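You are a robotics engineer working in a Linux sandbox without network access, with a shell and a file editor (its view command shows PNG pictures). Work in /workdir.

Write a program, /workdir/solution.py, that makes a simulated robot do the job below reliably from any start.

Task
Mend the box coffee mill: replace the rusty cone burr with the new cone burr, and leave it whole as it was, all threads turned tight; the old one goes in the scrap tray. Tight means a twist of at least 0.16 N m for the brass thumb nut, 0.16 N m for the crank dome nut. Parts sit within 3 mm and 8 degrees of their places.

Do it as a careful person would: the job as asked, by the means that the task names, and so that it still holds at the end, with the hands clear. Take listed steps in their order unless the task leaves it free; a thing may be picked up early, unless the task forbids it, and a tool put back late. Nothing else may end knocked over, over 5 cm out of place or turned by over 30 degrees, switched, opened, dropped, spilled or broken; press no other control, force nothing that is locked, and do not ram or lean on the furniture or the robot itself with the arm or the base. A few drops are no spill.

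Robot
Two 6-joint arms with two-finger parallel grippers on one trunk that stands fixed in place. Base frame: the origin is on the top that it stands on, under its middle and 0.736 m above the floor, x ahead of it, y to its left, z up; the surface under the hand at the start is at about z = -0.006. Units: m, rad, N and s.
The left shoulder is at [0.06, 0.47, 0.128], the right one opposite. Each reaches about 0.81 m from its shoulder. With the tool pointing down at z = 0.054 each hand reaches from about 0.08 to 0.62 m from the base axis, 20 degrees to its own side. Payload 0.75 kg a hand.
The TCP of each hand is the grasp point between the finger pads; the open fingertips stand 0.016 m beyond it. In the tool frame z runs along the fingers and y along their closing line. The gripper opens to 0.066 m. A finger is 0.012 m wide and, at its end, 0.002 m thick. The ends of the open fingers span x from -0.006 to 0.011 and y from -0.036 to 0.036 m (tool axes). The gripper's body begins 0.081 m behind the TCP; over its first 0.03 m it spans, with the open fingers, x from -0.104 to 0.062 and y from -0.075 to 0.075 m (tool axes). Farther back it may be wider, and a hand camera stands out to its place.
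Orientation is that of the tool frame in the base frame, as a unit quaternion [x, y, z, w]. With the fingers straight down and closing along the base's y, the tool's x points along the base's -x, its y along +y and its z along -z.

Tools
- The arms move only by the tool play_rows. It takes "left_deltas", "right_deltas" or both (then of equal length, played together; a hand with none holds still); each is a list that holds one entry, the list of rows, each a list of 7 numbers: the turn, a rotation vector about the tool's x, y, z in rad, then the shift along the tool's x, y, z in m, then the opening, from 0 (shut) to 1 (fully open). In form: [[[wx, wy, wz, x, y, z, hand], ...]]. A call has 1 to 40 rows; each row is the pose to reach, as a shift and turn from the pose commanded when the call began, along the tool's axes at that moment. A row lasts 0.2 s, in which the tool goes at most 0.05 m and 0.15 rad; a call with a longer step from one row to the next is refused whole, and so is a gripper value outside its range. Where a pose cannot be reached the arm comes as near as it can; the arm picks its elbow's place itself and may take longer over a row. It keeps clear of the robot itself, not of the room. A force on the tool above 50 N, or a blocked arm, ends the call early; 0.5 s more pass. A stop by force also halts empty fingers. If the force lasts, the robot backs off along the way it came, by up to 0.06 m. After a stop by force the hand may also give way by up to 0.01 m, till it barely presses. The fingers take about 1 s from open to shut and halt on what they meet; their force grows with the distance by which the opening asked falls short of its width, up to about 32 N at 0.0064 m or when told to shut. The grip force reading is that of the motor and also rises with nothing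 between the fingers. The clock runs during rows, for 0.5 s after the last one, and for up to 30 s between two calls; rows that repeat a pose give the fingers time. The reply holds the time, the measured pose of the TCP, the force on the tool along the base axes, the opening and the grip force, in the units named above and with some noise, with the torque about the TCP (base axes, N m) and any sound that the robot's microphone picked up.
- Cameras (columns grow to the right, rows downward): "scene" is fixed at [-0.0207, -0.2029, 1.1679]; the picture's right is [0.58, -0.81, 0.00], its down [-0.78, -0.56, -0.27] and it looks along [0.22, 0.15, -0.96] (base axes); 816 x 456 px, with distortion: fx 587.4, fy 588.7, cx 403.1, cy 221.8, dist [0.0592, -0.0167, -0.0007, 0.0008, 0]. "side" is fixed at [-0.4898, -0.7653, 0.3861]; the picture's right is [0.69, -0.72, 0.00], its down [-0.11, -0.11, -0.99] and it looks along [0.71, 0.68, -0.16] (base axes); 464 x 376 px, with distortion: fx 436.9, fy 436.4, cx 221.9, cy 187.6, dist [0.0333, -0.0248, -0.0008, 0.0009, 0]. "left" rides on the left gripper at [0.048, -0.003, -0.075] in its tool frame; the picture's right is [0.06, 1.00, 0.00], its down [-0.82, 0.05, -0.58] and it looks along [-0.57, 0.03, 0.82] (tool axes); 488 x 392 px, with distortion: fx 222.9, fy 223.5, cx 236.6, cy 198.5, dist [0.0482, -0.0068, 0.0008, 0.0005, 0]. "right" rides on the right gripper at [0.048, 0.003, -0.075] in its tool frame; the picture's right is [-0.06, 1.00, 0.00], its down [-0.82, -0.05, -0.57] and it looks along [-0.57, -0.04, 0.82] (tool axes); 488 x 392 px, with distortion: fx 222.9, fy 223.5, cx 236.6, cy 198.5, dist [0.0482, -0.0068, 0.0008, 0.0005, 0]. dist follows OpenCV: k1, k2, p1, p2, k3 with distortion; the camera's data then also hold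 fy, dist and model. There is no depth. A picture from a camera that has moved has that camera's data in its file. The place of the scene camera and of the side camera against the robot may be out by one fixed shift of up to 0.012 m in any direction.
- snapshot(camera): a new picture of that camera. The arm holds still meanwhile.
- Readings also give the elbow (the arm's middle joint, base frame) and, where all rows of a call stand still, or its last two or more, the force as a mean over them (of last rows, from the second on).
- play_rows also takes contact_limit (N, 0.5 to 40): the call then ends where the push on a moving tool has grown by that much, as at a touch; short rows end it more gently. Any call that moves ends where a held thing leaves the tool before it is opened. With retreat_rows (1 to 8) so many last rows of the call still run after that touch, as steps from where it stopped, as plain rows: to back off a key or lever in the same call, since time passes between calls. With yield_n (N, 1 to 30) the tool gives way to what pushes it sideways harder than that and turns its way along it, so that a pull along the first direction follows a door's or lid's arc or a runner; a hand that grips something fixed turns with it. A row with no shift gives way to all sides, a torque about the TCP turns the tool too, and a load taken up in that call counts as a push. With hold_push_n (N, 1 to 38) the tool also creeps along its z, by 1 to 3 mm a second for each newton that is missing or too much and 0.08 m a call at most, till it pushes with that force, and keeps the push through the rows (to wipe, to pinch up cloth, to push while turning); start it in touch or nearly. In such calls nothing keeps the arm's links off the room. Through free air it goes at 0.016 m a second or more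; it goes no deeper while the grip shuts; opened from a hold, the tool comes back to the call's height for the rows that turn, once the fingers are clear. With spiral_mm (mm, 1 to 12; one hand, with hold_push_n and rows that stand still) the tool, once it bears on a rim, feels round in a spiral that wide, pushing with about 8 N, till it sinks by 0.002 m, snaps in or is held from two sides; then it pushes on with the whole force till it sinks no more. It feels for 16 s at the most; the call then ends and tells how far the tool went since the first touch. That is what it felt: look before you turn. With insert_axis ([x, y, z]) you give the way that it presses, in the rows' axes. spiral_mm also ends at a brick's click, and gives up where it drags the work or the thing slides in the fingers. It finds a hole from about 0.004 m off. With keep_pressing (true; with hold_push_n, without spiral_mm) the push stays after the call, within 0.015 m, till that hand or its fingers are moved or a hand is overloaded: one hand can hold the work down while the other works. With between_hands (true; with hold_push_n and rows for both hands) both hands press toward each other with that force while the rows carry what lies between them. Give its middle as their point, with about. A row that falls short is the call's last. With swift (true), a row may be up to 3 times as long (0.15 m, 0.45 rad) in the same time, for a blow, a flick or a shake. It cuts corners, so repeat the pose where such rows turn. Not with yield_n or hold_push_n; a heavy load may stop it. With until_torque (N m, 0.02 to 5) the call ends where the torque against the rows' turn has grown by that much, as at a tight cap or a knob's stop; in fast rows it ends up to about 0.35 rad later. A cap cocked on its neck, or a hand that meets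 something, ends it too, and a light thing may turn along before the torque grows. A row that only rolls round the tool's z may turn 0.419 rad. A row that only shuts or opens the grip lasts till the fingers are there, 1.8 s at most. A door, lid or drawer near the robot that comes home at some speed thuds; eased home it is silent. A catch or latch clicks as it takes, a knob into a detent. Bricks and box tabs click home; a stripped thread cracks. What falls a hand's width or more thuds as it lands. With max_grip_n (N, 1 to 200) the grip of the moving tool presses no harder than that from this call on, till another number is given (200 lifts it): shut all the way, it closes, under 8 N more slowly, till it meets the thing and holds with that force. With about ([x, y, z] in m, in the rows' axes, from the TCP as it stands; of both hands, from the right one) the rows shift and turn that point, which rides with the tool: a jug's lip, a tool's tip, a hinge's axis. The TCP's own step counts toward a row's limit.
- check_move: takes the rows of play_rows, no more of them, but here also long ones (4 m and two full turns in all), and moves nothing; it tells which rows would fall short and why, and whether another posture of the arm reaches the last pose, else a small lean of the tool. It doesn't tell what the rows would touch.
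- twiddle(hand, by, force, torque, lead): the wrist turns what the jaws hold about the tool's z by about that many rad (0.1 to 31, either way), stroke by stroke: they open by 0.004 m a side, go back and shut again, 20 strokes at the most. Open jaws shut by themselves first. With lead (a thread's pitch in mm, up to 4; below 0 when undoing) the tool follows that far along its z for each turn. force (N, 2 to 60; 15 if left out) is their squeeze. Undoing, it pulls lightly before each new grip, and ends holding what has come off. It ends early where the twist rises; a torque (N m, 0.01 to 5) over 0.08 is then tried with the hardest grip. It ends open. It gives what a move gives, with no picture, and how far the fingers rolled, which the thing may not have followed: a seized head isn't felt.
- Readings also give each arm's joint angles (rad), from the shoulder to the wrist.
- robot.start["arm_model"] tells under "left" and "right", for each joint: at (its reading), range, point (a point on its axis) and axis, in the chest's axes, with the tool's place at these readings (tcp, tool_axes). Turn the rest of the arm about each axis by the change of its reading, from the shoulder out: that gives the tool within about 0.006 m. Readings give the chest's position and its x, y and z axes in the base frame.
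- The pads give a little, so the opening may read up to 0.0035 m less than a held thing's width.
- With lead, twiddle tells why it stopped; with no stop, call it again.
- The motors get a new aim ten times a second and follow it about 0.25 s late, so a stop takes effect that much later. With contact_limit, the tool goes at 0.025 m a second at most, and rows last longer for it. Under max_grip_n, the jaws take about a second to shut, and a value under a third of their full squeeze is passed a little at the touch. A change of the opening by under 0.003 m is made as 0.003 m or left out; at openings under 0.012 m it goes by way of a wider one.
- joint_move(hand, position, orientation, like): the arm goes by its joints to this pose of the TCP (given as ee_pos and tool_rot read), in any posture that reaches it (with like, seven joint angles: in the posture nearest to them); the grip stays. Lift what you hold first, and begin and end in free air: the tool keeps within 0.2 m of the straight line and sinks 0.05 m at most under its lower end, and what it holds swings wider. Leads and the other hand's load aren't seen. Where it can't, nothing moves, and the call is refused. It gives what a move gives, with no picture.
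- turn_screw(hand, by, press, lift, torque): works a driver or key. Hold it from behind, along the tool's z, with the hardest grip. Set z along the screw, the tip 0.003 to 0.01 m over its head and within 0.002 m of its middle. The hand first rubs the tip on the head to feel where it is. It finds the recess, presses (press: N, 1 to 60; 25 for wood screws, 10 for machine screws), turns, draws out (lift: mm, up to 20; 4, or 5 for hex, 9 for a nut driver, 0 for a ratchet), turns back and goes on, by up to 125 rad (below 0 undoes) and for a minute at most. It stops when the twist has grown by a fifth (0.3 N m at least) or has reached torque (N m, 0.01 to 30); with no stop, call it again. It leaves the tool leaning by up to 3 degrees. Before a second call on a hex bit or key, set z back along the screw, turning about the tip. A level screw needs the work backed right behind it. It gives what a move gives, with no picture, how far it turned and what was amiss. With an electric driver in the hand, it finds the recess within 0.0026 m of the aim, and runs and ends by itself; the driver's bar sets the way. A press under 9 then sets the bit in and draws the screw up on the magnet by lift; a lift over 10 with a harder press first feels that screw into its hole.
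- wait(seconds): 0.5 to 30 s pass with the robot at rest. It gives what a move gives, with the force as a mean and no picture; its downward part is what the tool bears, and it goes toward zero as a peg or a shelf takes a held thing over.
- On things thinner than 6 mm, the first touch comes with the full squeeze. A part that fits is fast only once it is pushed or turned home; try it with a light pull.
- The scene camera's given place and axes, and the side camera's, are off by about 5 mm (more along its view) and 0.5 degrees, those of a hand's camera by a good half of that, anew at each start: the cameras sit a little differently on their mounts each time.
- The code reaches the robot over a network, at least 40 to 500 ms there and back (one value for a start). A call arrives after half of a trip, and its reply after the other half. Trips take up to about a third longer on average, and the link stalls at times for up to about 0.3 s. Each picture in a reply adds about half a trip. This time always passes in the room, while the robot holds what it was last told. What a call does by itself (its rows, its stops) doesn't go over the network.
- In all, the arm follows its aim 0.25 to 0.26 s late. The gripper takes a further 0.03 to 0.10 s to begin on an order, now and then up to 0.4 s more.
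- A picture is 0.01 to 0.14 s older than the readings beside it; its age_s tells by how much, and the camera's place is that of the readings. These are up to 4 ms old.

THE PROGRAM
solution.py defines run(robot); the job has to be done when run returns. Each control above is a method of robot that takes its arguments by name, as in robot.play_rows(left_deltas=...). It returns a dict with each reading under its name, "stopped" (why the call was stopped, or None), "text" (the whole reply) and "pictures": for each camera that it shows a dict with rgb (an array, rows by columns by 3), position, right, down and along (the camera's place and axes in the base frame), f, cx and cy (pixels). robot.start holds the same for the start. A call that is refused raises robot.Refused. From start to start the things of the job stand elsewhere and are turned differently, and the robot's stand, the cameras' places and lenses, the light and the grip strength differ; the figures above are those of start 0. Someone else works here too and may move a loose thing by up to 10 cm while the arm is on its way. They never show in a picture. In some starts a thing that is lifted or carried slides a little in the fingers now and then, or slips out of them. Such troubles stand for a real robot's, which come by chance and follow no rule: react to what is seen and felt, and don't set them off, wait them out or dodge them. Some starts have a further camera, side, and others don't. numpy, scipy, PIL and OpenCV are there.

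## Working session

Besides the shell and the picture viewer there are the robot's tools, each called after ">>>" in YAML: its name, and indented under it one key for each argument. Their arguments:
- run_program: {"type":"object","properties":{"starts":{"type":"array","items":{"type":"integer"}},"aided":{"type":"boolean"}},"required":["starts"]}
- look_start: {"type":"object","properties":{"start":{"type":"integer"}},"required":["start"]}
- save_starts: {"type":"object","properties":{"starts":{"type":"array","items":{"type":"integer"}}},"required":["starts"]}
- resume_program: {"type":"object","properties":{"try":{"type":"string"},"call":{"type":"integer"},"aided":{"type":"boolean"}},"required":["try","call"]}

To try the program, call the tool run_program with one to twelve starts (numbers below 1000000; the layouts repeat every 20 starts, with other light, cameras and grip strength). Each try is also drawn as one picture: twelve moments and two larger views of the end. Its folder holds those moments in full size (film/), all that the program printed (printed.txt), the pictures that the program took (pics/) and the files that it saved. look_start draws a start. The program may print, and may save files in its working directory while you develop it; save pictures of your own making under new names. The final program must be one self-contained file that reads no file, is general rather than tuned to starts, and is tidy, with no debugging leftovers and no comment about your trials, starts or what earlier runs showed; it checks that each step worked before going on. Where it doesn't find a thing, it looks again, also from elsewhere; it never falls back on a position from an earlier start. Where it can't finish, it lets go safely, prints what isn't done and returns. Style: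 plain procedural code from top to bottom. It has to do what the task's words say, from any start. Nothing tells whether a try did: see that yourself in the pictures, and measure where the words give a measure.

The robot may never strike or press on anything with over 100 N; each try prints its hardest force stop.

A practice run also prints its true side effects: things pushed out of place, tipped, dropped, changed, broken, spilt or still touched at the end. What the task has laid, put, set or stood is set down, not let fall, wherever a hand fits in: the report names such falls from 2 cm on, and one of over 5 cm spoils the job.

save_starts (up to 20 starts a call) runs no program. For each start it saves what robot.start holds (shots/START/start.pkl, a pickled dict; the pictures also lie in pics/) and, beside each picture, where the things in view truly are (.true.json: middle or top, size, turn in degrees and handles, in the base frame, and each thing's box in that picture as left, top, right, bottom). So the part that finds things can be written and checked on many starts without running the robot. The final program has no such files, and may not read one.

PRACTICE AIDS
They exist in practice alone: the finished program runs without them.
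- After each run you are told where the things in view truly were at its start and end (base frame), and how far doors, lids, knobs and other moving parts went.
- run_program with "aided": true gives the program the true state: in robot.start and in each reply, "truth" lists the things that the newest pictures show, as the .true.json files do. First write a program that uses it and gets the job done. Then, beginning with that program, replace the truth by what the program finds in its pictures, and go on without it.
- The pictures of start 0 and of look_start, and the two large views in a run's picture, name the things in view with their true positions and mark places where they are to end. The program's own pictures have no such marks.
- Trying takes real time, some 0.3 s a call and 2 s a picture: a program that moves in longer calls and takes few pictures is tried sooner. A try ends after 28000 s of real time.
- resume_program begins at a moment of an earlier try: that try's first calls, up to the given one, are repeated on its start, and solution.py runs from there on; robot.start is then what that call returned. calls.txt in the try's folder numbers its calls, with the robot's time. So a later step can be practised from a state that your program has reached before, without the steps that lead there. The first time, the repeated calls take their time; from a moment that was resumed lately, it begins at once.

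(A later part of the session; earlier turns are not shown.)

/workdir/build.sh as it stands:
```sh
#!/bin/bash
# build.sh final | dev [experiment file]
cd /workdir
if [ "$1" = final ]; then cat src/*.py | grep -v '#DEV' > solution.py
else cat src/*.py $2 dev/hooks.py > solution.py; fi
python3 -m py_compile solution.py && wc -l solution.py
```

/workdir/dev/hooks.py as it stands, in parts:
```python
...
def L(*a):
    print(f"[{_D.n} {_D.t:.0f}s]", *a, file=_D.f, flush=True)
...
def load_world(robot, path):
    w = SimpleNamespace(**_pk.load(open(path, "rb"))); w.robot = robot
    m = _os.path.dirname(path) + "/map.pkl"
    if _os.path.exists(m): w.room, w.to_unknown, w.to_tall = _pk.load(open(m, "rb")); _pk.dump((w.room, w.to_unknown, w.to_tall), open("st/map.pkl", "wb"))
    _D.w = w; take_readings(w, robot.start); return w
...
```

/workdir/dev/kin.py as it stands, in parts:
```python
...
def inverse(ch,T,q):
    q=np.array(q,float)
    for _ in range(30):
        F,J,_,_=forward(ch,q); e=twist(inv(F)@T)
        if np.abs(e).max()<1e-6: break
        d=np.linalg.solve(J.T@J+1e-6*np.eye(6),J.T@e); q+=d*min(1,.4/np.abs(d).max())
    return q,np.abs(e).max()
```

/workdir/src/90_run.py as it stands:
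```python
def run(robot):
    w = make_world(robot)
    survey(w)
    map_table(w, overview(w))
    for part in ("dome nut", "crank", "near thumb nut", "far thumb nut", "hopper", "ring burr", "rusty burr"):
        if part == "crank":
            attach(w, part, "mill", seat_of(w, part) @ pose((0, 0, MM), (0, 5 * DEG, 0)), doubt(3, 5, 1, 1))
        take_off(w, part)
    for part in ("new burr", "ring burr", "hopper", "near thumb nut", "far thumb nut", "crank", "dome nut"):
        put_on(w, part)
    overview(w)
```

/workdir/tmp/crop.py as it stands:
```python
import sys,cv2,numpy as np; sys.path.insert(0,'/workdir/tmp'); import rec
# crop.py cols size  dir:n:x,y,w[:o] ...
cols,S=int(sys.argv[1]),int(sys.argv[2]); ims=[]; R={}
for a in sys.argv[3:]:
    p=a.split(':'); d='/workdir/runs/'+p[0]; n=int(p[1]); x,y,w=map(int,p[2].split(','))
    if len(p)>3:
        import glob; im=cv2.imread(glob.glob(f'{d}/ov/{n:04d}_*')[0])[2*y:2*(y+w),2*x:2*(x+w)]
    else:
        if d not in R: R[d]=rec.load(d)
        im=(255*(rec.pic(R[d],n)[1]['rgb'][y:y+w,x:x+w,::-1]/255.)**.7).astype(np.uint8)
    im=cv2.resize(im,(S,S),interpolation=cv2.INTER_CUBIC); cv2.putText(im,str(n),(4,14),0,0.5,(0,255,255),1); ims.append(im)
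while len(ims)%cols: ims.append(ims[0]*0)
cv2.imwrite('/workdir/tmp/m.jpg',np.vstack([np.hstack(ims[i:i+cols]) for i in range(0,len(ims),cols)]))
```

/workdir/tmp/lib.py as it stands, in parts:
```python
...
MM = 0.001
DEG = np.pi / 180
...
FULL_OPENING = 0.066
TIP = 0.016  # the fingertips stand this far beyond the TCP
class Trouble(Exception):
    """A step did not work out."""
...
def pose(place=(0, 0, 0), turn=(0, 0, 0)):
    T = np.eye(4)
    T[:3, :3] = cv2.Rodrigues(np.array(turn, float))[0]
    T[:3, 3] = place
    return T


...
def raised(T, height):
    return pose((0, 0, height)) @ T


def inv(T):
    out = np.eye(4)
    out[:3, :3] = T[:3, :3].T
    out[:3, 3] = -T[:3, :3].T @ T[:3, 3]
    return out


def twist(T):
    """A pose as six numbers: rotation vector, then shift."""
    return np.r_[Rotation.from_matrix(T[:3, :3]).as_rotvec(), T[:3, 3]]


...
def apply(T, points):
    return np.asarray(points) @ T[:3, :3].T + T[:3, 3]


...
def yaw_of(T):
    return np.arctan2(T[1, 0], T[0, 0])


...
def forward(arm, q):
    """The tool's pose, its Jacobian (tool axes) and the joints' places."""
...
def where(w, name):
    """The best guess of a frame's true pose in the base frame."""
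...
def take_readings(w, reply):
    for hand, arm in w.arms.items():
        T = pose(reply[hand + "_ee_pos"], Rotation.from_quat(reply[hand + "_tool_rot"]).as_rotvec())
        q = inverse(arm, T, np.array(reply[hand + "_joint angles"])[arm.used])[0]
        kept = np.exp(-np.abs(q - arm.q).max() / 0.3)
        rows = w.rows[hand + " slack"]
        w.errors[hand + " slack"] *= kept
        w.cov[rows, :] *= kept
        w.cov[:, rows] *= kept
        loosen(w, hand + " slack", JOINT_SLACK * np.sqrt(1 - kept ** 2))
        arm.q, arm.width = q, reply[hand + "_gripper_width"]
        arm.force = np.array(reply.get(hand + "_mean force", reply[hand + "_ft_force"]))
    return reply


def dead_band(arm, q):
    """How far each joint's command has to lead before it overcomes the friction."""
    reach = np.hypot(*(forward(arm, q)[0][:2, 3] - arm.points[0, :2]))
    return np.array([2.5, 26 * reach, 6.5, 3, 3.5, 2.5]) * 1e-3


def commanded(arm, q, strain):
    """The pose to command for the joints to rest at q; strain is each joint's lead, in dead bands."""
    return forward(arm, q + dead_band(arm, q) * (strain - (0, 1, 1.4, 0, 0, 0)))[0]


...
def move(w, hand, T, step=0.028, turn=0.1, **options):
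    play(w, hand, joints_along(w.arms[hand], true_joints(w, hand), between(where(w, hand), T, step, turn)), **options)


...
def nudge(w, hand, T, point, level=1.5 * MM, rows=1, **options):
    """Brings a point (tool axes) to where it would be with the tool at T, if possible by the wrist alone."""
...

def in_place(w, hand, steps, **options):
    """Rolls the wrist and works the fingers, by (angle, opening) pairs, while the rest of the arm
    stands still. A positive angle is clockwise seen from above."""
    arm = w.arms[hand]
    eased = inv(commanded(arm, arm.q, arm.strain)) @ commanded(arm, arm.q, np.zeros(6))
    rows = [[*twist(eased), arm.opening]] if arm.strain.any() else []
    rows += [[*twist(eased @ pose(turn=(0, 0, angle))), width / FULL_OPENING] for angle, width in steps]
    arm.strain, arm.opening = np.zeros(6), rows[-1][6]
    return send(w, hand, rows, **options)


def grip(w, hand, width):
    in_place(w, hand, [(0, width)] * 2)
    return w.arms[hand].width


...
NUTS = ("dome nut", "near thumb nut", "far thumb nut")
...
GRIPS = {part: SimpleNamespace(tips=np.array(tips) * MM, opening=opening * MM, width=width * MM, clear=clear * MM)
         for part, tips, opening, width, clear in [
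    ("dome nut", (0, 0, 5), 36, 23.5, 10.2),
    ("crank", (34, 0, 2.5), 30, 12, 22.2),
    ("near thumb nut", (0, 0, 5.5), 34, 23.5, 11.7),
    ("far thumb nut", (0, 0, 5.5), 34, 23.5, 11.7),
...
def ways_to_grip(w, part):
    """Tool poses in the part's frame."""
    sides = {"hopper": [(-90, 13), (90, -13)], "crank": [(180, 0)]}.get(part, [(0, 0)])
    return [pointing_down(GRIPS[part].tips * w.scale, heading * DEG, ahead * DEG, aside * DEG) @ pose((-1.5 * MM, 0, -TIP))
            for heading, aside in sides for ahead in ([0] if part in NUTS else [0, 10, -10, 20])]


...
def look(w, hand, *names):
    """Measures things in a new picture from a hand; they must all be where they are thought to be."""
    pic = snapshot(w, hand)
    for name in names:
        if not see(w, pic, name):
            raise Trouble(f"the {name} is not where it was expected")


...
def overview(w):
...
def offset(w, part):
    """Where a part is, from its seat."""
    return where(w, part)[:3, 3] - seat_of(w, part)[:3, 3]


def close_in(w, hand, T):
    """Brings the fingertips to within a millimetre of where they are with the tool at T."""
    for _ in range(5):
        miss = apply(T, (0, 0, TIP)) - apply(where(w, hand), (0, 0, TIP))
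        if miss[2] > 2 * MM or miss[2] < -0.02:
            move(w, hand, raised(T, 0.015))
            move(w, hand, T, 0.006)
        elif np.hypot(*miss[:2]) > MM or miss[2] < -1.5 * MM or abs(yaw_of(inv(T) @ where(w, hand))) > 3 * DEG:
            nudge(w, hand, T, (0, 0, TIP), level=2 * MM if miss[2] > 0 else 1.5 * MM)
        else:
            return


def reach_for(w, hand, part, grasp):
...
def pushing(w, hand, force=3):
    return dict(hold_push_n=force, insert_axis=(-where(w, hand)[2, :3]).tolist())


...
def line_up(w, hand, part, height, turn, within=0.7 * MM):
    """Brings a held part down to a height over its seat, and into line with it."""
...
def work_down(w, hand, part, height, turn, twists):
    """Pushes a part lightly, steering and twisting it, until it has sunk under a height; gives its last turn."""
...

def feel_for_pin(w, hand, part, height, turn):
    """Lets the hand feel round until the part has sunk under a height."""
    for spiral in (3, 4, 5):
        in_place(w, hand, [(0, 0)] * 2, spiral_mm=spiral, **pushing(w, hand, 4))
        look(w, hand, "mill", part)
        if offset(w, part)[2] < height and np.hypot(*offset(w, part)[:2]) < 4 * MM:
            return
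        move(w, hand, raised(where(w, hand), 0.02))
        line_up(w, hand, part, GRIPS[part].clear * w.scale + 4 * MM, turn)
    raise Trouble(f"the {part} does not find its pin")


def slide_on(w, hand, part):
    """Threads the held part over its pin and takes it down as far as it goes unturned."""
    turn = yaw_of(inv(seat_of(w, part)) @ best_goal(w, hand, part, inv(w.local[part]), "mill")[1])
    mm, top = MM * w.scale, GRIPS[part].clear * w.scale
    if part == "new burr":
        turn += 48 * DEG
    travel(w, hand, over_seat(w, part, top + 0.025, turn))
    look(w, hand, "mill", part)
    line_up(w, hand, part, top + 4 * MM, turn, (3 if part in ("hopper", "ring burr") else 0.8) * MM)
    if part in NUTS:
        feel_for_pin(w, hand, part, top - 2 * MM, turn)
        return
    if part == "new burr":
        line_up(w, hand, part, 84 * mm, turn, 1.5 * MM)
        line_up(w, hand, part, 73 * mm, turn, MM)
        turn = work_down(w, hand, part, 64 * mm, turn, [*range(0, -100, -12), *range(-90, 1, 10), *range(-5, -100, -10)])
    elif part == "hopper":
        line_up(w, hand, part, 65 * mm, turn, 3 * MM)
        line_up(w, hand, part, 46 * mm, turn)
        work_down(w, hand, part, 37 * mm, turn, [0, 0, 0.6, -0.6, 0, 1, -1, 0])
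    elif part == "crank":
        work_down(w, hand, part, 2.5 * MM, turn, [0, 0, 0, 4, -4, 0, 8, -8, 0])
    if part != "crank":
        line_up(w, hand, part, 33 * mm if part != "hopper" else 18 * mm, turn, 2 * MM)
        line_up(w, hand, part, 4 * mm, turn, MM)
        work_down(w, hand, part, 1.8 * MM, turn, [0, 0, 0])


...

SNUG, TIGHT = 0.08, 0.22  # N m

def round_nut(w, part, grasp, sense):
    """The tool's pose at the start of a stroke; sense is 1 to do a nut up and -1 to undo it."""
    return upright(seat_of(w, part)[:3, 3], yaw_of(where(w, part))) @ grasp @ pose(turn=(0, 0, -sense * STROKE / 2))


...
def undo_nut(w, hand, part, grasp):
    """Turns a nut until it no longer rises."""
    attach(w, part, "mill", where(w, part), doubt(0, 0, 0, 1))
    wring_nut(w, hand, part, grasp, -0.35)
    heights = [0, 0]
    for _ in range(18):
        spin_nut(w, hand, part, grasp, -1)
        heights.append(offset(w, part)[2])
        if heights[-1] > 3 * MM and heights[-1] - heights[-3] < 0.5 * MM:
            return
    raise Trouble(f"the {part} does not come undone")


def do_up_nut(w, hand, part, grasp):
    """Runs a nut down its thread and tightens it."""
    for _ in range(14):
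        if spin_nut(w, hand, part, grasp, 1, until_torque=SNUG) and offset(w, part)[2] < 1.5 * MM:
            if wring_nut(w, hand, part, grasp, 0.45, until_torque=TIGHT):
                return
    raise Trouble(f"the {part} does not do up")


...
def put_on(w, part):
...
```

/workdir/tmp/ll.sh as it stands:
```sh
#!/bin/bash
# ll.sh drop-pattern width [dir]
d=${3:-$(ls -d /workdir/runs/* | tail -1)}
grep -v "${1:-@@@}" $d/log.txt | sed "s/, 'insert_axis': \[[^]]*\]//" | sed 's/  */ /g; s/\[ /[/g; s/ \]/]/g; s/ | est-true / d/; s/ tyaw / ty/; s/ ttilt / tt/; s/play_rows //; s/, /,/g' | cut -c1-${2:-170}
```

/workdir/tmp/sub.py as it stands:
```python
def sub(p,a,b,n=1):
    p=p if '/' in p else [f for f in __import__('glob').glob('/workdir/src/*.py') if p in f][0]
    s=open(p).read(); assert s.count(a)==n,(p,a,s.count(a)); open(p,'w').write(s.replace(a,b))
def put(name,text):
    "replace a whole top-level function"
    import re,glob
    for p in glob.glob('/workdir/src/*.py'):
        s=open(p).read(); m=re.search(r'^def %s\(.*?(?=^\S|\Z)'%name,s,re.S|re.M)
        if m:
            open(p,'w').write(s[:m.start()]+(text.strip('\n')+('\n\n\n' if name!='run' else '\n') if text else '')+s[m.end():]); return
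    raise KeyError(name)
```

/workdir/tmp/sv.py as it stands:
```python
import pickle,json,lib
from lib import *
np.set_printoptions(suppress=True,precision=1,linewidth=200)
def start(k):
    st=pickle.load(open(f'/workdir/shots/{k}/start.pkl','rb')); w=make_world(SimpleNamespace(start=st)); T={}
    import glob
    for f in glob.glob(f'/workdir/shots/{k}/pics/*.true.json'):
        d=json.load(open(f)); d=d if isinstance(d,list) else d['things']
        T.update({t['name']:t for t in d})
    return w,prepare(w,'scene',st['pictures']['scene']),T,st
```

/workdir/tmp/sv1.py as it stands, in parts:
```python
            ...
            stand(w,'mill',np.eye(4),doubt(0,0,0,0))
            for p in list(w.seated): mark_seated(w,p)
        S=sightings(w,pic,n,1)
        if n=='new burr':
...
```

View /workdir/tmp/m.jpg

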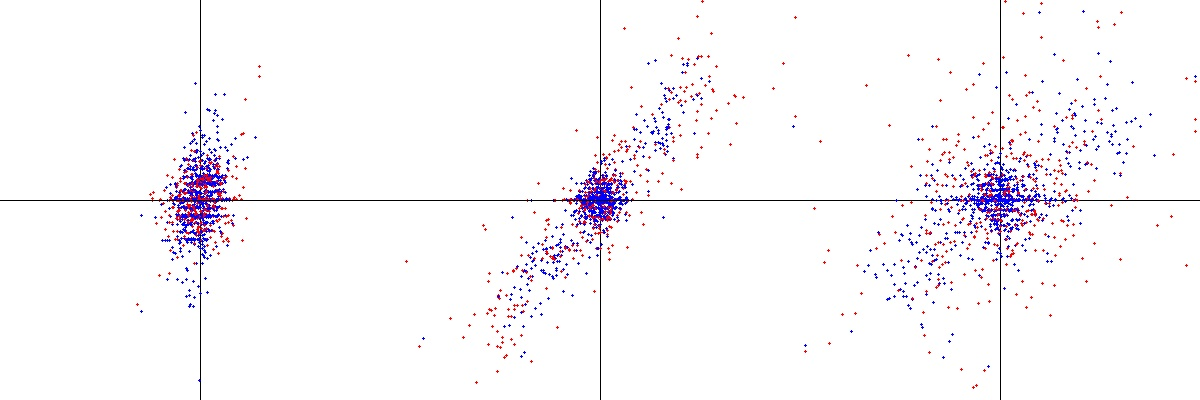

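```bash
cd /workdir && cat > tmp/ed.py <<'E'
from sub import *
sub('50_move','''        arm.force = np.array(reply.get(hand + "_mean force", reply[hand + "_ft_force"]))
''','')
put('send','''
def felt_strain(arm, force):
    """The shoulder's and the elbow's strain, from the force that their motors' torque shows at the wrist."""
    T, slopes, _ = forward(arm, arm.q)
    force = T[:3, :3].T @ force
    torque = -slopes.T @ np.r_[np.cross(arm.wrist, force), force]
    return (0.007 * torque / dead_band(arm, arm.q))[1:3] + (0.35, 0.1)


def send(w, hand, rows, **options):
    """Plays rows; tells whether a stop that was asked for ended them."""
    arm = w.arms[hand]
    reply = w.robot.play_rows(**{hand + "_deltas": [np.array(rows).tolist()]}, **options)
    take_readings(w, reply)
    felt = felt_strain(arm, reply[hand + "_ft_force"])
    margin = np.array([1, 2]) * (0 if reply["stopped"] or "hold_push_n" in options else 0.6 if arm.holds else 0.25)
    arm.strain[1:3] = np.clip(arm.strain[1:3], felt - margin, felt + margin)
    if reply["stopped"] and not {"until_torque", "spiral_mm"} & set(options):
        raise Trouble(reply["stopped"])
    return bool(reply["stopped"])
''')
sub('50_move','''reply[hand + "_gripper_width"]
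    return reply
''','''reply[hand + "_gripper_width"]
''')
put('in_place','''
def in_place(w, hand, steps, **options):
    """Rolls the wrist and works the fingers, by (angle, opening) pairs, while the rest of the arm
    stands still. A positive angle is clockwise seen from above."""
    arm, eased, rows = w.arms[hand], np.eye(4), []
    if abs(arm.strain[1]) > 0.7:
        eased = inv(commanded(arm, arm.q, arm.strain)) @ commanded(arm, arm.q, np.zeros(6))
        arm.strain, rows = np.zeros(6), [[*twist(eased), arm.opening]]
    rows += [[*twist(eased @ pose(turn=(0, 0, angle))), width / FULL_OPENING] for angle, width in steps]
    arm.opening = rows[-1][6]
    return send(w, hand, rows, **options)
''')
put('close_in','''
def close_in(w, hand, T):
    """Brings the fingertips to about a millimetre from where they are with the tool at T."""
    for leeway in np.linspace(1, 2, 7) * MM:
        miss = apply(T, (0, 0, TIP)) - apply(where(w, hand), (0, 0, TIP))
        if miss[2] > 2 * leeway or miss[2] < -0.02:
            move(w, hand, raised(T, 0.015))
            move(w, hand, T, 0.006)
        elif max(np.hypot(*miss[:2]), -miss[2] / 1.5) > leeway or abs(yaw_of(inv(T) @ where(w, hand))) > 3 * DEG:
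            nudge(w, hand, T, (0, 0, TIP), level=leeway * (2 if miss[2] > 0 else 1.5))
        else:
            return
''')
sub('80_work','''    for _ in range(14):
        if spin_nut''','''    for _ in range(30):
        if spin_nut''')
E
cd tmp && python3 ed.py && cd .. && cat > dev/e15.py <<'E'
def run(robot):
    w = load_world(robot, "/workdir/runs/025_start4/st/0152.pkl"); h = "left"; part = "far thumb nut"
    look(w, h, "mill", part)
    do_up_nut(w, h, part, ways_to_grip(w, part)[0])
    for part in ("crank", "dome nut"): put_on(w, part)
    overview(w)
E
sed -i 's/    map_table(w, overview(w))\n//; /map_table(w, overview(w))/d' src/90_run.py
./build.sh dev dev/e15.py; cat src/*.py > tmp/lib.py; tail -1 runs/025_start4/calls.txt
```

```text
1513 solution.py
813 1380.2 s snapshot
```

>>> resume_program:
  try: "runs/025_start4"
  call: 813
  aided: true

```text
start 4: the program ran to its end; ended at 1487 s after 72 calls; force stops 0; side effects: cm crank is still touched; picture: runs/026_start4/film.png
truly, at the start (base frame, m): new cone burr middle [0.472, 0.077, 0.009], turned 8.0 degrees; ring burr middle [0.272, 0.018, 0.103], turned -81.0 degrees; bean hopper middle [0.272, 0.018, 0.122], turned -36.0 degrees; mill crank middle [0.226, 0.011, 0.184], turned -171.0 degrees; brass thumb nut middle [0.21, 0.064, 0.127], turned 110.0 degrees; brass thumb nut middle [0.335, -0.028, 0.127], turned -135.0 degrees; crank dome nut middle [0.272, 0.018, 0.186], turned -81.0 degrees; rusty cone burr middle [0.272, 0.018, 0.108], turned -81.0 degrees; scrap top [0.24, 0.332, -0.004], turned -42.0 degrees; box coffee mill middle [0.272, 0.018, 0.09], turned -81.0 degrees; scrap tray middle [0.24, 0.332, 0.006], turned -42.0 degrees; box mill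 drawer middle [0.257, 0.016, 0.022], slid to 0.0 (shut 0.0, open 0.077); burr card middle [0.305, -0.26, -0.005], turned -81.0 degrees; water flask middle [0.014, 0.12, 0.031], turned -90.0 degrees
truly, at the end (base frame, m): new cone burr middle [0.281, 0.03, 0.108], turned -79.0 degrees; ring burr middle [0.281, 0.029, 0.103], turned -78.0 degrees; bean hopper middle [0.28, 0.03, 0.122], turned -34.0 degrees; mill crank middle [0.234, 0.022, 0.186], turned -169.0 degrees; brass thumb nut middle [0.216, 0.074, 0.125], turned 9.0 degrees; brass thumb nut middle [0.344, -0.013, 0.126], turned -130.0 degrees; crank dome nut middle [0.377, 0.251, 0.002], turned -153.0 degrees; rusty cone burr middle [0.33, 0.178, 0.009], turned -62.0 degrees; scrap top [0.24, 0.332, -0.004], turned -42.0 degrees; box coffee mill middle [0.28, 0.031, 0.09], turned -79.0 degrees; box mill drawer middle [0.265, 0.028, 0.022], slid to 0.0 (shut 0.0, open 0.077); water flask middle [0.014, 0.12, 0.031], turned -90.0 degrees; burr card middle [0.305, -0.26, -0.005], turned -81.0 degrees; scrap tray middle [0.24, 0.332, 0.006], turned -42.0 degrees; coffee mill leaflet middle [0.594, -0.202, 0.119], turned -85.0 degrees
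truly, parts that move: box mill drawer slides from 0 (shut) to 77 (open) mm: 0 at the start, 0 to 0 on the way, 0 at the end
CRASH  for x in a if isinstance(x, (str, float, int))]); r = fn(w, *a, **k)
                                                                            ~~^^^^^^^^^^^^
  File "solution.py", line 1287, in work_down
    raise Trouble(f"the {part} does not go on")
<run_path>.Trouble: the crank does not go on
```

```bash
cd /workdir && tmp/ll.sh "see l mill OK\|  \. [^!]*$" 200 | sed 's/ chi [0-9.]*//; s/ tilt/ t/' | head -70
```

```text
[1 1380s] see l far thumb nut OK 0.54 rel -0.1d [0. 0. 1.1] t 0.0 d[1.4 0.3 -3.5] ty22.0 tt0
[1 1380s] >> do_up_nut left far thumb nut
[3 1385s] . l 31 [0.8 0.4 0.2 0.8 0.5 -7.2] {'until_torque': 0.08} p [341.1 -2.1 142.9] F [9.8,-16.3,9.9] Tz -0.04 w 0.0235 q6 1.937 !{'stopped': 'stopped in row 3 (left hand): the torque grew by the 
[5 1386s] see l far thumb nut OK 0.61 rel -0.1d [0. 0. 1.1] t 0.0 d[1. 1.2 -3.5] ty15.0 tt0
[5 1386s] >> wring_nut left far thumb nut 0.45
[11 1394s] see l far thumb nut OK 0.56 rel -0.1d [0. 0. 0.8] t 0.0 d[1.5 0.5 -3.8] ty-5.0 tt0
[15 1407s] see l far thumb nut OK 0.59 rel -0.1d [0. 0. 0.] t 0.0 d[1.3 0.2 -3.6] ty113.0 tt0
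[22 1423s] see l far thumb nut OK 0.58 rel -0.1d [0. 0. -0.3] t 0.0 d[1.9 -0. -2.8] ty-105.0 tt0
[30 1434s] . l 31 [0.5 0.4 -0.1 0.3 1.5 -7.9] {'until_torque': 0.08} p [343.9 -3.6 147.3] F [-8.9,13.6,-0.6] Tz -0.07 w 0.0245 q6 1.876 !{'stopped': 'stopped in row 4 (left hand): the torque grew by t
[32 1435s] see l far thumb nut OK 0.61 rel -0.1d [0. 0. -0.3] t 0.0 d[0.8 0.7 -2.8] ty-116.0 tt0
[32 1435s] >> wring_nut left far thumb nut 0.45
[35 1441s] . l 9 [0.6 0.1 25.8 0.2 0.5 -6.] {'until_torque': 0.22} p [344.3 -3.2 147.6] F [10.5,-15.8,10.5] Tz -0.03 w 0.024 q6 1.784 !{'stopped': 'stopped in row 7 (left hand): the torque grew by the
[37 1442s] see l far thumb nut OK 0.62 rel -0.1d [0. 0. -0.3] t 0.0 d[0.9 0.6 -2.8] ty-130.0 tt0
[37 1442s] >> put_on crank
[37 1442s] plan crank mill left cost 84.4 other 94.6 heading 8 lean 20 (array([1.3,0.2,2.2,-0.5,0.8,1.8]),np.float64(0.0))
[39 1448s] see l crank OK 0.64 [253.3 186.7 -10.2] yaw -171.7 lean [0. 0.] d[2.6 1.9 -3.] ty-171.0 tt0
[41 1450s] see l crank OK 0.56 [253.2 186.3 -10.1] yaw -171.5 lean [0. 0.] d[2.6 1.4 -2.9] ty-171.0 tt0
[44 1453s] see l crank OK 0.38 [253.2 186.5 -9.8] yaw -171.5 lean [0. 0.] d[2.6 1.5 -2.6] ty-171.0 tt0
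[44 1453s] >> take_hold left crank
[46 1456s] see l crank OK 0.42 [249.7 184.9 -7.6] yaw -171.9 lean [1.2 -0.3] d[-0.6 1.2 0.5] ty-171.0 tt0
[46 1456s] >> slide_on left crank
[48 1460s] see l crank OK 0.50 rel -0.3d [-5. 3.4 52.6] t 1.1 d[-0.7 0.9 0.7] ty-169.0 tt1
[50 1463s] see l crank OK 0.49 rel 0.2d [-0.1 -1.5 26.4] t 0.4 d[-1.1 0.4 0.8] ty-169.0 tt2
[52 1465s] see l crank OK 0.52 rel -0.3d [-0.8 -1.1 26.1] t 1.2 d[-1.3 0.2 0.5] ty-169.0 tt2
[54 1467s] see l crank OK 0.54 rel 0.1d [0.4 0.1 24.4] t 0.4 d[-0.4 0.6 0.7] ty-169.0 tt2
[54 1467s] >> work_down left crank 0.0025 -2.3529768751492265e-16
[56 1469s] see l crank OK 0.54 rel 0.1d [0.2 -0.3 24.5] t 0.3 d[-1.4 1.4 0.7] ty-169.0 tt3
[58 1471s] see l crank OK 0.54 rel 0.1d [0.7 -0.8 24.3] t 0.2 d[-1. 1. 0.6] ty-169.0 tt3
[60 1473s] see l crank OK 0.51 rel 0.0d [0.5 -2.1 24.4] t 0.6 d[-1. 0.9 0.7] ty-169.0 tt3
[62 1475s] see l crank OK 0.53 rel 3.7d [0.6 -1.2 25.3] t 0.5 d[-0.6 0.6 0.6] ty-165.0 tt3
[64 1477s] see l crank OK 0.52 rel -4.3d [-0.3 -1.6 24.4] t 0.7 d[-0.2 0.6 0.4] ty-173.0 tt3
[66 1480s] see l crank OK 0.55 rel 0.1d [-1.5 -0.2 23.] t 0.1 d[-1.2 1.2 1.3] ty-169.0 tt3
[68 1482s] see l crank OK 0.55 rel 7.8d [-1.5 -1. 15.1] t 0.4 d[-0.9 0.2 0.5] ty-161.0 tt3
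[70 1484s] see l crank OK 0.54 rel -7.5d [-3.3 -0.5 7.4] t 0.3 d[-0.2 1.4 0.7] ty-176.0 tt3
[72 1486s] see l crank OK 0.54 rel -0.8d [-2.5 -1.2 4.8] t 0.0 d[-1.3 1. 1.] ty-169.0 tt3
[72 1486s] Traceback (most recent call last):
 File "solution.py",line 1508,in run
 try: _run(_Rob(robot))
 ~~~~^^^^^^^^^^^^^
 File "solution.py",line 1429,in run
 for part in ("crank","dome nut"): put_on(w,part)
 ~~~~~~^^^^^^^^^
 File "solution.py",line 1491,in g
 L(">>",name,*[x for x in a if isinstance(x,(str,float,int))]); r = fn(w,*a,**k)
 ~~^^^^^^^^^^^^
 File "solution.py",line 1403,in put_on
 slide_on(w,hand,part)
 ~~~~~~~~^^^^^^^^^^^^^^^
 File "solution.py",line 1491,in g
 L(">>",name,*[x for x in a if isinstance(x,(str,float,int))]); r = fn(w,*a,**k)
 ~~^^^^^^^^^^^^
 File "solution.py",line 1323,in slide_on
 work_down(w,hand,part,2.5 * MM,turn,[0,0,0,4,-4,0,8,-8,0])
 ~~~~~~~~~^^^^^^^^^^^^^^^^^^^^^^^^^^^^^^^^^^^^^^^^^^^^^^^^^^^^^^^^^^^^^^
 File "solution.py",line 1491,in g
 L(">>",name,*[x for x in a if isinstance(x,(str,float,int))]); r = fn(w,*a,**k)
 ~~^^^^^^^^^^^^
 File "solution.py",line 1287,in work_down
 raise Trouble(f"the {part} does not go on")
<run_path>.Trouble: the crank does not go on

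[72 1486s] real 131.8993821144104 cpu 7.949395158
```

```bash
cd /workdir && python3 tmp/crop.py 3 440 026_start4:44:150,40,180:o 026_start4:46:150,40,180:o 026_start4:54:150,40,180:o 026_start4:46:150,40,180 026_start4:48:150,40,180 026_start4:72:50,0,390:o
```

```text
(no output)
```

View /workdir/tmp/m.jpg

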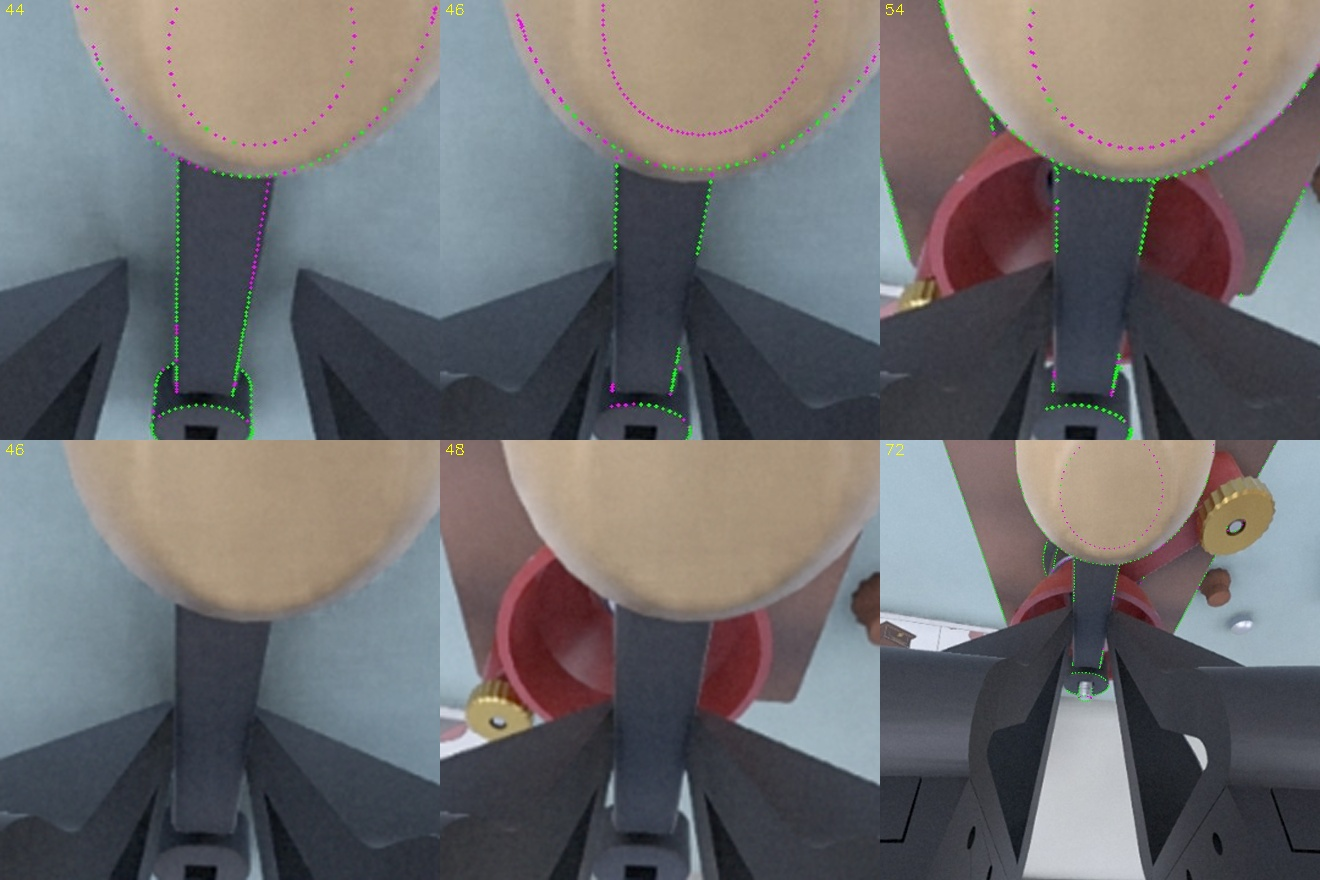

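```bash
cd /workdir && cat > tmp/ed.py <<'E'
from sub import *
sub('70_plan','''("crank", (34, 0, 2.5), 30, 12, 22.2)''','''("crank", (0, 0, 2.5), 34, 21.3, 22.2)''')
sub('70_plan','''"crank": [(180, 0)]}''','''"crank": [(0, 0), (180, 0)]}''')
sub('70_plan','''([0] if part in NUTS else [0, 10, -10, 20])''','''([0] if part in (*NUTS, "crank") else [0, 10, -10, 20])''')
sub('50_move','''    felt = felt_strain(''','''    arm.twist = -where(w, hand)[:3, 2] @ reply[hand + "_ft_torque"]
    felt = felt_strain(''')
put('feel_for_pin','''
def feel_for_pin(w, hand, part, height, turn):
    """Lets the hand feel round until the part has sunk under a height."""
    top = GRIPS[part].clear * w.scale
    for spiral in (3, 3, 4, 4, 5):
        in_place(w, hand, [(0, 0)] * 2, spiral_mm=spiral, **pushing(w, hand, 4))
        look(w, hand, "mill", part)
        miss = offset(w, part)
        if miss[2] > top - 2 * MM or np.hypot(*miss[:2]) > 4 * MM:
            move(w, hand, raised(where(w, hand), top + 0.02 - miss[2]))
            line_up(w, hand, part, top + 4 * MM, turn)
        elif miss[2] > height:
            line_up(w, hand, part, miss[2] + 4 * MM, turn)
        else:
            return
    raise Trouble(f"the {part} does not go on")
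''')
sub('80_work','''    if part in NUTS:
        feel_for_pin(w, hand, part, top - 2 * MM, turn)
''','''    if part in (*NUTS, "crank"):
        feel_for_pin(w, hand, part, 3 * MM if part == "crank" else top - 2 * MM, turn)
''')
sub('80_work','''    elif part == "crank":
        work_down(w, hand, part, 2.5 * MM, turn, [0, 0, 0, 4, -4, 0, 8, -8, 0])
    if part != "crank":
        line_up(w, hand, part, 33 * mm if part != "hopper" else 18 * mm, turn, 2 * MM)
        line_up(w, hand, part, 4 * mm, turn, MM)
        work_down(w, hand, part, 1.8 * MM, turn, [0, 0, 0])
''','''    line_up(w, hand, part, 18 * mm if part == "hopper" else 33 * mm, turn, 2 * MM)
    line_up(w, hand, part, 4 * mm, turn, MM)
    work_down(w, hand, part, 1.8 * MM, turn, [0, 0, 0])
''')
put('wring_nut','''
def wring_nut(w, hand, part, grasp, sense):
    """Turns a nut a little, in small steps; tells whether it is tight."""
    close_in(w, hand, round_nut(w, part, grasp, sense))
    grip(w, hand, 0)
    twists = [0]
    while len(twists) < 10 and np.mean(twists[-2:]) < TIGHT:
        in_place(w, hand, [(0.06 * sense, 0)])
        twists.append(w.arms[hand].twist)
    L("twists", np.array(twists) * 100)  #DEV
    grip(w, hand, GRIPS[part].opening)
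    look(w, hand, "mill", part)
    return np.mean(twists[-2:]) >= TIGHT
''')
sub('80_work','wring_nut(w, hand, part, grasp, -0.35)','wring_nut(w, hand, part, grasp, -1)')
sub('80_work','wring_nut(w, hand, part, grasp, 0.45, until_torque=TIGHT)','wring_nut(w, hand, part, grasp, 1)')
sub('80_work','0.08, 0.22','0.08, 0.25')
sub('/workdir/tmp/sv1.py','''            for p in list(w.seated): mark_seated(w,p)
''','')
E
cd tmp && python3 ed.py && cat ../src/*.py > lib.py && export OMP_NUM_THREADS=1 && (python3 sv1.py 0 20 > a.txt & python3 sv1.py 20 40 > b.txt; wait; cat a.txt b.txt); cd .. && ./build.sh dev
```

```text
0 7mm 0d 45/12 | 4mm -0d 38/8 | 89* 46 46 46 ; 55* 10 8 7 23s
1 12mm -0d 45/4 | 12mm -1d 45/9 | 94* 47 ; 49* 14 16s
2 11mm -1d 40/3 | 15mm -2d 51 | 63* 52 46 46 ; 33* 33 31 13 22s
3 23mm 0d 45/12 | 17mm -1d 36/5 | 46 46 46 46 ; 32 15 14 7 18s
4 9mm -0d 42/8 | 6mm -0d 42/14 | 61 56* 55 51 ; 40* 24 17 16 20s
5 11mm 0d 40/12 | 5mm 1d 44/11 | 81* 46 46 46 ; 52* 13 11 10 16s
6 5mm -0d 44/16 | 18mm -0d 36/20 | 90* 49 49 49 ; 58* 24 17 16 19s
7 14mm -1d 41/6 | 16mm -90d 40/19 | 75* 50 48 48 ; 44* 28 17 17 23s
8 4mm -0d 45/8 | 12506mm -46d 48/9 | 90* 54 49 48 ; 60* 17 15 13 18s
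9 3mm 0d 42/6 | 12550mm -78d 43/10 | 89* 51 49 48 ; 39* 31 30 9 18s
10 6mm 0d 44/7 | 8mm 0d 43/6 | 48* 47 46 46 ; 28* 19 14 4 24s
11 23mm -0d 47/4 | 23mm -1d 47/11 | 76* 48 48 48 ; 51* 24 16 15 23s
12 8mm 0d 44/25 | 4mm 0d 35/4 | 63* 48 48 48 ; 32* 22 14 12 22s
13 8mm 0d 36/13 | 28mm -0d 19/4 | 83* 45 43 42 ; 28* 20 17 16 18s
14 7mm -0d 40/7 | 5mm -2d 50/10 | 91* 72 66 61 ; 58* 21 17 16 22s
15 8mm 1d 44/5 | 12mm -1d 43/9 | 82* 57 54 49 ; 45* 20 15 14 19s
16 14mm -1d 37/10 | 25mm 2d 25/7 | 82* 55 45 44 ; 55* 18 13 11 19s
17 15mm 0d 41/3 | 10mm -1d 42/11 | 77* 49 47 47 ; 45* 19 14 13 28s
18 6mm 0d 44 | 8mm 0d 35/22 | 87* 49 45 ; 52* 24 14 11s
19 10mm -0d 37/6 | 11mm -0d 34 | 76* 49 49 49 ; 55* 17 16 15 21s
20 13mm -0d 42/7 | 13mm -0d 33/7 | 72* 46 46 46 ; 27* 16 11 6 27s
21 10mm -1d 46 | 8mm -1d 48/8 | 85* 48 48 48 ; 57* 22 17 15 11s
22 3mm 0d 42/4 | 8mm -0d 38/7 | 93* ; 59* 26s
23 4mm 0d 44/5 | 8mm 0d 32/2 | 46 46 45 44 ; 23 19 16 12 29s
24 5mm -0d 46/2 | 4mm -1d 42 | 80* 61 54 53 ; 50* 23 21 19 22s
25 3mm 0d 43/7 | 14mm 1d 38/19 | 90* 51 48 48 ; 65* 26 26 12 21s
26 8mm -1d 44/6 | 2mm 0d 37/9 | 91* 49 48 48 ; 56* 18 15 15 19s
27 9mm -1d 36 | 3mm 0d 37/8 | 83* 45 44 43 ; 40* 22 22 13 12s
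28 8mm -0d 42/3 | 12520mm -46d 47/11 | 91* 51 48 47 ; 57* 19 15 15 16s
29 6mm -1d 43/13 | 12547mm -78d 31/12 | 84* 46 45 ; 40* 17 12 14s
30 1mm -0d 43/5 | 6mm -1d 50/9 | 59* 46 46 46 ; 34* 3 2 0 24s
31 14mm -0d 42/7 | 19mm -1d 46/11 | 72* 47 46 46 ; 53* 26 24 14 23s
32 10mm -1d 44/3 | 13mm 0d 36/19 | 63* 49 48 48 ; 39* 20 20 13 20s
33 8mm -0d 44/5 | 11mm 0d 44/4 | 86* 54 46 45 ; 57* 19 17 16 25s
34 5mm -0d 42/4 | 11mm -1d 42 | 92* ; 41* 27s
35 12mm 0d 40/5 | 9mm 1d 45/6 | 74* 46 46 46 ; 26* 25 22 7 23s
36 7mm -1d 44/11 | 9mm -1d 42/8 | 88* 49 49 48 ; 60* 29 20 12 22s
37 5mm 0d 43/11 | 6mm -1d 44 | 73* 46 46 46 ; 37* 17 12 11 21s
38 10mm -0d 40/6 | 21mm -0d 29/4 | 88* 49 46 46 ; 56* 27 25 25 19s
39 8mm -0d 35/9 | 13mm -1d 39 | 51 46 45 45 ; 31 19 12 12 20s
1514 solution.py
```

>>> run_program:
  starts: [0,1,2,7]
  aided: true

```text
start 0: the program ran to its end; ended at 251 s after 85 calls; force stops 0; side effects: none; picture: runs/027_start0/film.png
truly, at the start (base frame, m): new cone burr middle [0.144, -0.113, 0.011], turned 177.0 degrees; ring burr middle [0.165, 0.066, 0.107], turned -86.0 degrees; bean hopper middle [0.165, 0.066, 0.127], turned -41.0 degrees; mill crank middle [0.117, 0.063, 0.19], turned -176.0 degrees; brass thumb nut middle [0.105, 0.118, 0.132], turned 177.0 degrees; brass thumb nut middle [0.225, 0.014, 0.132], turned 116.0 degrees; crank dome nut middle [0.165, 0.066, 0.192], turned -86.0 degrees; rusty cone burr middle [0.165, 0.066, 0.112], turned -86.0 degrees; scrap top [0.229, 0.372, -0.002], turned -74.0 degrees; scrap tray middle [0.229, 0.372, 0.008], turned -74.0 degrees; coffee mill leaflet middle [0.426, -0.227, 0.127], turned -87.0 degrees; box coffee mill middle [0.165, 0.066, 0.094], turned -86.0 degrees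; box mill drawer middle [0.15, 0.065, 0.025], slid to 0.0 (shut 0.0, open 0.079); burr card middle [0.174, -0.214, -0.004], turned -86.0 degrees
truly, at the end (base frame, m): new cone burr middle [0.144, -0.113, 0.011], turned 177.0 degrees; ring burr middle [0.165, 0.065, 0.107], turned -86.0 degrees; bean hopper middle [0.165, 0.065, 0.127], turned -41.0 degrees; mill crank middle [0.116, 0.062, 0.185], turned -176.0 degrees; brass thumb nut middle [0.105, 0.118, 0.132], turned 177.0 degrees; brass thumb nut middle [0.225, 0.013, 0.132], turned 116.0 degrees; crank dome nut middle [0.165, 0.065, 0.2], turned 26.0 degrees; rusty cone burr middle [0.165, 0.065, 0.112], turned -86.0 degrees; box coffee mill middle [0.165, 0.066, 0.094], turned -86.0 degrees; box mill drawer middle [0.15, 0.065, 0.025], slid to 0.0 (shut 0.0, open 0.079); water flask middle [-0.084, 0.189, 0.033], turned -95.0 degrees; burr card middle [0.174, -0.214, -0.004], turned -86.0 degrees; coffee mill leaflet middle [0.426, -0.227, 0.127], turned -87.0 degrees; scrap tray middle [0.229, 0.372, 0.008], turned -74.0 degrees
truly, parts that move: box mill drawer slides from 0 (shut) to 79 (open) mm: 0 at the start, 0 to 0 on the way, 0 at the end
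CRASH ~~~^^^^^^^^^^^^^^^^^^^^^^^^^^
  File "solution.py", line 1351, in spin_nut
    look(w, hand, "mill", part)
    ~~~~^^^^^^^^^^^^^^^^^^^^^^^
  File "solution.py", line 1094, in look
    raise Trouble(f"the {name} is not where it was expected")
<run_path>.Trouble: the mill is not where it was expected

start 1: the program ran to its end; ended at 784 s after 272 calls; force stops 0; side effects: none; picture: runs/027_start1/film.png
truly, at the start (base frame, m): new cone burr middle [0.175, -0.179, 0.014], turned -164.0 degrees; ring burr middle [0.236, -0.037, 0.11], turned -95.0 degrees; bean hopper middle [0.236, -0.037, 0.129], turned -50.0 degrees; mill crank middle [0.188, -0.033, 0.192], turned 175.0 degrees; brass thumb nut middle [0.186, 0.023, 0.135], turned 175.0 degrees; brass thumb nut middle [0.286, -0.098, 0.134], turned -168.0 degrees; crank dome nut middle [0.236, -0.037, 0.194], turned -95.0 degrees; rusty cone burr middle [0.236, -0.037, 0.114], turned -95.0 degrees; scrap top [0.343, 0.215, 0.001], turned -115.0 degrees; box coffee mill middle [0.236, -0.037, 0.096], turned -95.0 degrees; box mill drawer middle [0.221, -0.036, 0.028], slid to 0.0 (shut 0.0, open 0.079); scrap tray middle [0.343, 0.215, 0.011], turned -115.0 degrees; water flask middle [0.01, 0.124, 0.04], turned -104.0 degrees; coffee mill leaflet middle [0.462, -0.353, 0.136], turned -99.0 degrees; burr card middle [0.2, -0.315, -0.001], turned -95.0 degrees
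truly, at the end (base frame, m): new cone burr middle [0.175, -0.179, 0.014], turned -164.0 degrees; ring burr middle [0.237, -0.038, 0.11], turned -95.0 degrees; bean hopper middle [0.237, -0.038, 0.129], turned -50.0 degrees; mill crank middle [-0.122, -0.127, 0.018], turned -30.0 degrees; brass thumb nut middle [0.322, 0.414, 0.005], turned 36.0 degrees; brass thumb nut middle [0.078, -0.17, 0.005], turned 148.0 degrees; crank dome nut middle [0.012, -0.216, 0.007], turned 74.0 degrees; rusty cone burr middle [0.237, -0.038, 0.114], turned -95.0 degrees; scrap top [0.343, 0.215, 0.001], turned -115.0 degrees; box mill drawer middle [0.222, -0.037, 0.028], slid to 0.0 (shut 0.0, open 0.079); burr card middle [0.2, -0.315, -0.001], turned -95.0 degrees; box coffee mill middle [0.237, -0.038, 0.096], turned -95.0 degrees; water flask middle [0.01, 0.124, 0.04], turned -104.0 degrees; scrap tray middle [0.343, 0.215, 0.011], turned -115.0 degrees; coffee mill leaflet middle [0.462, -0.353, 0.136], turned -99.0 degrees
truly, parts that move: box mill drawer slides from 0 (shut) to 79 (open) mm: 0 at the start, 0 to 0 on the way, 0 at the end
CRASH tattr(s.r, k)(**a)
               ~~~~~~~~~~~~~~~^^^^^
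           ~~~~~~~~~~~~^^
Refused: the rows must be a list of 1 to 40 entries

start 2: the program ran to its end; ended at 700 s after 282 calls; force stops 0; side effects: none; picture: runs/027_start2/film.png
truly, at the start (base frame, m): new cone burr middle [0.304, -0.19, 0.006], turned 173.0 degrees; ring burr middle [0.21, -0.039, 0.094], turned -91.0 degrees; bean hopper middle [0.21, -0.039, 0.112], turned -46.0 degrees; mill crank middle [0.166, -0.038, 0.17], turned 179.0 degrees; brass thumb nut middle [0.16, 0.013, 0.118], turned -58.0 degrees; brass thumb nut middle [0.261, -0.091, 0.117], turned -76.0 degrees; crank dome nut middle [0.21, -0.039, 0.172], turned -91.0 degrees; rusty cone burr middle [0.21, -0.039, 0.099], turned -91.0 degrees; scrap top [0.239, 0.245, -0.005], turned -112.0 degrees; box coffee mill middle [0.21, -0.039, 0.082], turned -91.0 degrees; box mill drawer middle [0.196, -0.039, 0.019], slid to 0.0 (shut 0.0, open 0.073); coffee mill leaflet middle [0.473, -0.223, 0.133], turned -87.0 degrees; scrap tray middle [0.239, 0.245, 0.006], turned -112.0 degrees; burr card middle [0.196, -0.319, -0.007], turned -91.0 degrees; water flask middle [-0.028, 0.105, 0.03], turned -99.0 degrees
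truly, at the end (base frame, m): new cone burr middle [0.304, -0.19, 0.006], turned 173.0 degrees; ring burr middle [0.212, -0.035, 0.094], turned -91.0 degrees; bean hopper middle [0.213, -0.035, 0.112], turned -46.0 degrees; mill crank middle [-0.126, -0.203, 0.01], turned -86.0 degrees; brass thumb nut middle [0.325, 0.419, -0.002], turned 142.0 degrees; brass thumb nut middle [-0.089, -0.204, -0.002], turned 35.0 degrees; crank dome nut middle [0.005, -0.221, 0.0], turned -155.0 degrees; rusty cone burr middle [0.212, -0.035, 0.099], turned -91.0 degrees; scrap top [0.239, 0.245, -0.005], turned -112.0 degrees; water flask middle [-0.028, 0.105, 0.03], turned -99.0 degrees; scrap tray middle [0.239, 0.245, 0.006], turned -112.0 degrees; box coffee mill middle [0.213, -0.035, 0.082], turned -91.0 degrees; box mill drawer middle [0.199, -0.035, 0.019], slid to 0.0 (shut 0.0, open 0.073)
truly, parts that move: box mill drawer slides from 0 (shut) to 73 (open) mm: 0 at the start, 0 to 0 on the way, 0 at the end
CRASH ^^^^^^^^^^^^
  File "solution.py", line 1215, in let_go
    look(w, hand, *watched(w, part))
    ~~~~^^^^^^^^^^^^^^^^^^^^^^^^^^^^
  File "solution.py", line 1094, in look
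    raise Trouble(f"the {name} is not where it was expected")
<run_path>.Trouble: the far thumb nut is not where it was expected

start 7: the program ran to its end; ended at 746 s after 320 calls; force stops 0; side effects: none; picture: runs/027_start7/film.png
truly, at the start (base frame, m): new cone burr middle [0.222, -0.187, 0.011], turned -119.0 degrees; ring burr middle [0.247, -0.001, 0.098], turned -104.0 degrees; bean hopper middle [0.247, -0.001, 0.116], turned -59.0 degrees; mill crank middle [0.204, 0.01, 0.173], turned 166.0 degrees; brass thumb nut middle [0.21, 0.061, 0.121], turned 107.0 degrees; brass thumb nut middle [0.283, -0.063, 0.12], turned 91.0 degrees; crank dome nut middle [0.247, -0.001, 0.175], turned -104.0 degrees; rusty cone burr middle [0.247, -0.001, 0.103], turned -104.0 degrees; scrap top [0.281, 0.23, 0.0], turned -133.0 degrees; box coffee mill middle [0.247, -0.001, 0.086], turned -104.0 degrees; coffee mill leaflet middle [0.412, -0.224, 0.129], turned -104.0 degrees; box mill drawer middle [0.233, 0.003, 0.023], slid to 0.0 (shut 0.0, open 0.072); scrap tray middle [0.281, 0.23, 0.011], turned -133.0 degrees; water flask middle [0.049, 0.195, 0.04], turned -113.0 degrees; burr card middle [0.167, -0.269, -0.002], turned -104.0 degrees
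truly, at the end (base frame, m): new cone burr middle [0.222, -0.187, 0.011], turned -119.0 degrees; ring burr middle [0.012, -0.121, 0.006], turned -95.0 degrees; bean hopper middle [0.514, 0.416, 0.027], turned -31.0 degrees; mill crank middle [0.461, 0.325, 0.014], turned 149.0 degrees; brass thumb nut middle [0.465, 0.173, 0.002], turned -154.0 degrees; brass thumb nut middle [-0.148, -0.204, 0.002], turned -62.0 degrees; crank dome nut middle [0.323, 0.417, 0.005], turned 6.0 degrees; rusty cone burr middle [0.249, -0.002, 0.103], turned -104.0 degrees; scrap top [0.281, 0.23, 0.0], turned -133.0 degrees; scrap tray middle [0.281, 0.23, 0.011], turned -133.0 degrees; box coffee mill middle [0.249, -0.002, 0.086], turned -104.0 degrees; burr card middle [0.167, -0.269, -0.002], turned -104.0 degrees; box mill drawer middle [0.235, 0.001, 0.023], slid to 0.0 (shut 0.0, open 0.072); water flask middle [0.049, 0.195, 0.04], turned -113.0 degrees
truly, parts that move: box mill drawer slides from 0 (shut) to 72 (open) mm: 0 at the start, 0 to 0 on the way, 0 at the end
CRASH   ~~^^^^^^^^^^^^
  File "solution.py", line 1215, in let_go
    look(w, hand, *watched(w, part))
    ~~~~^^^^^^^^^^^^^^^^^^^^^^^^^^^^
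  File "solution.py", line 1094, in look
    raise Trouble(f"the {name} is not where it was expected")
<run_path>.Trouble: the ring burr is not where it was expected
```

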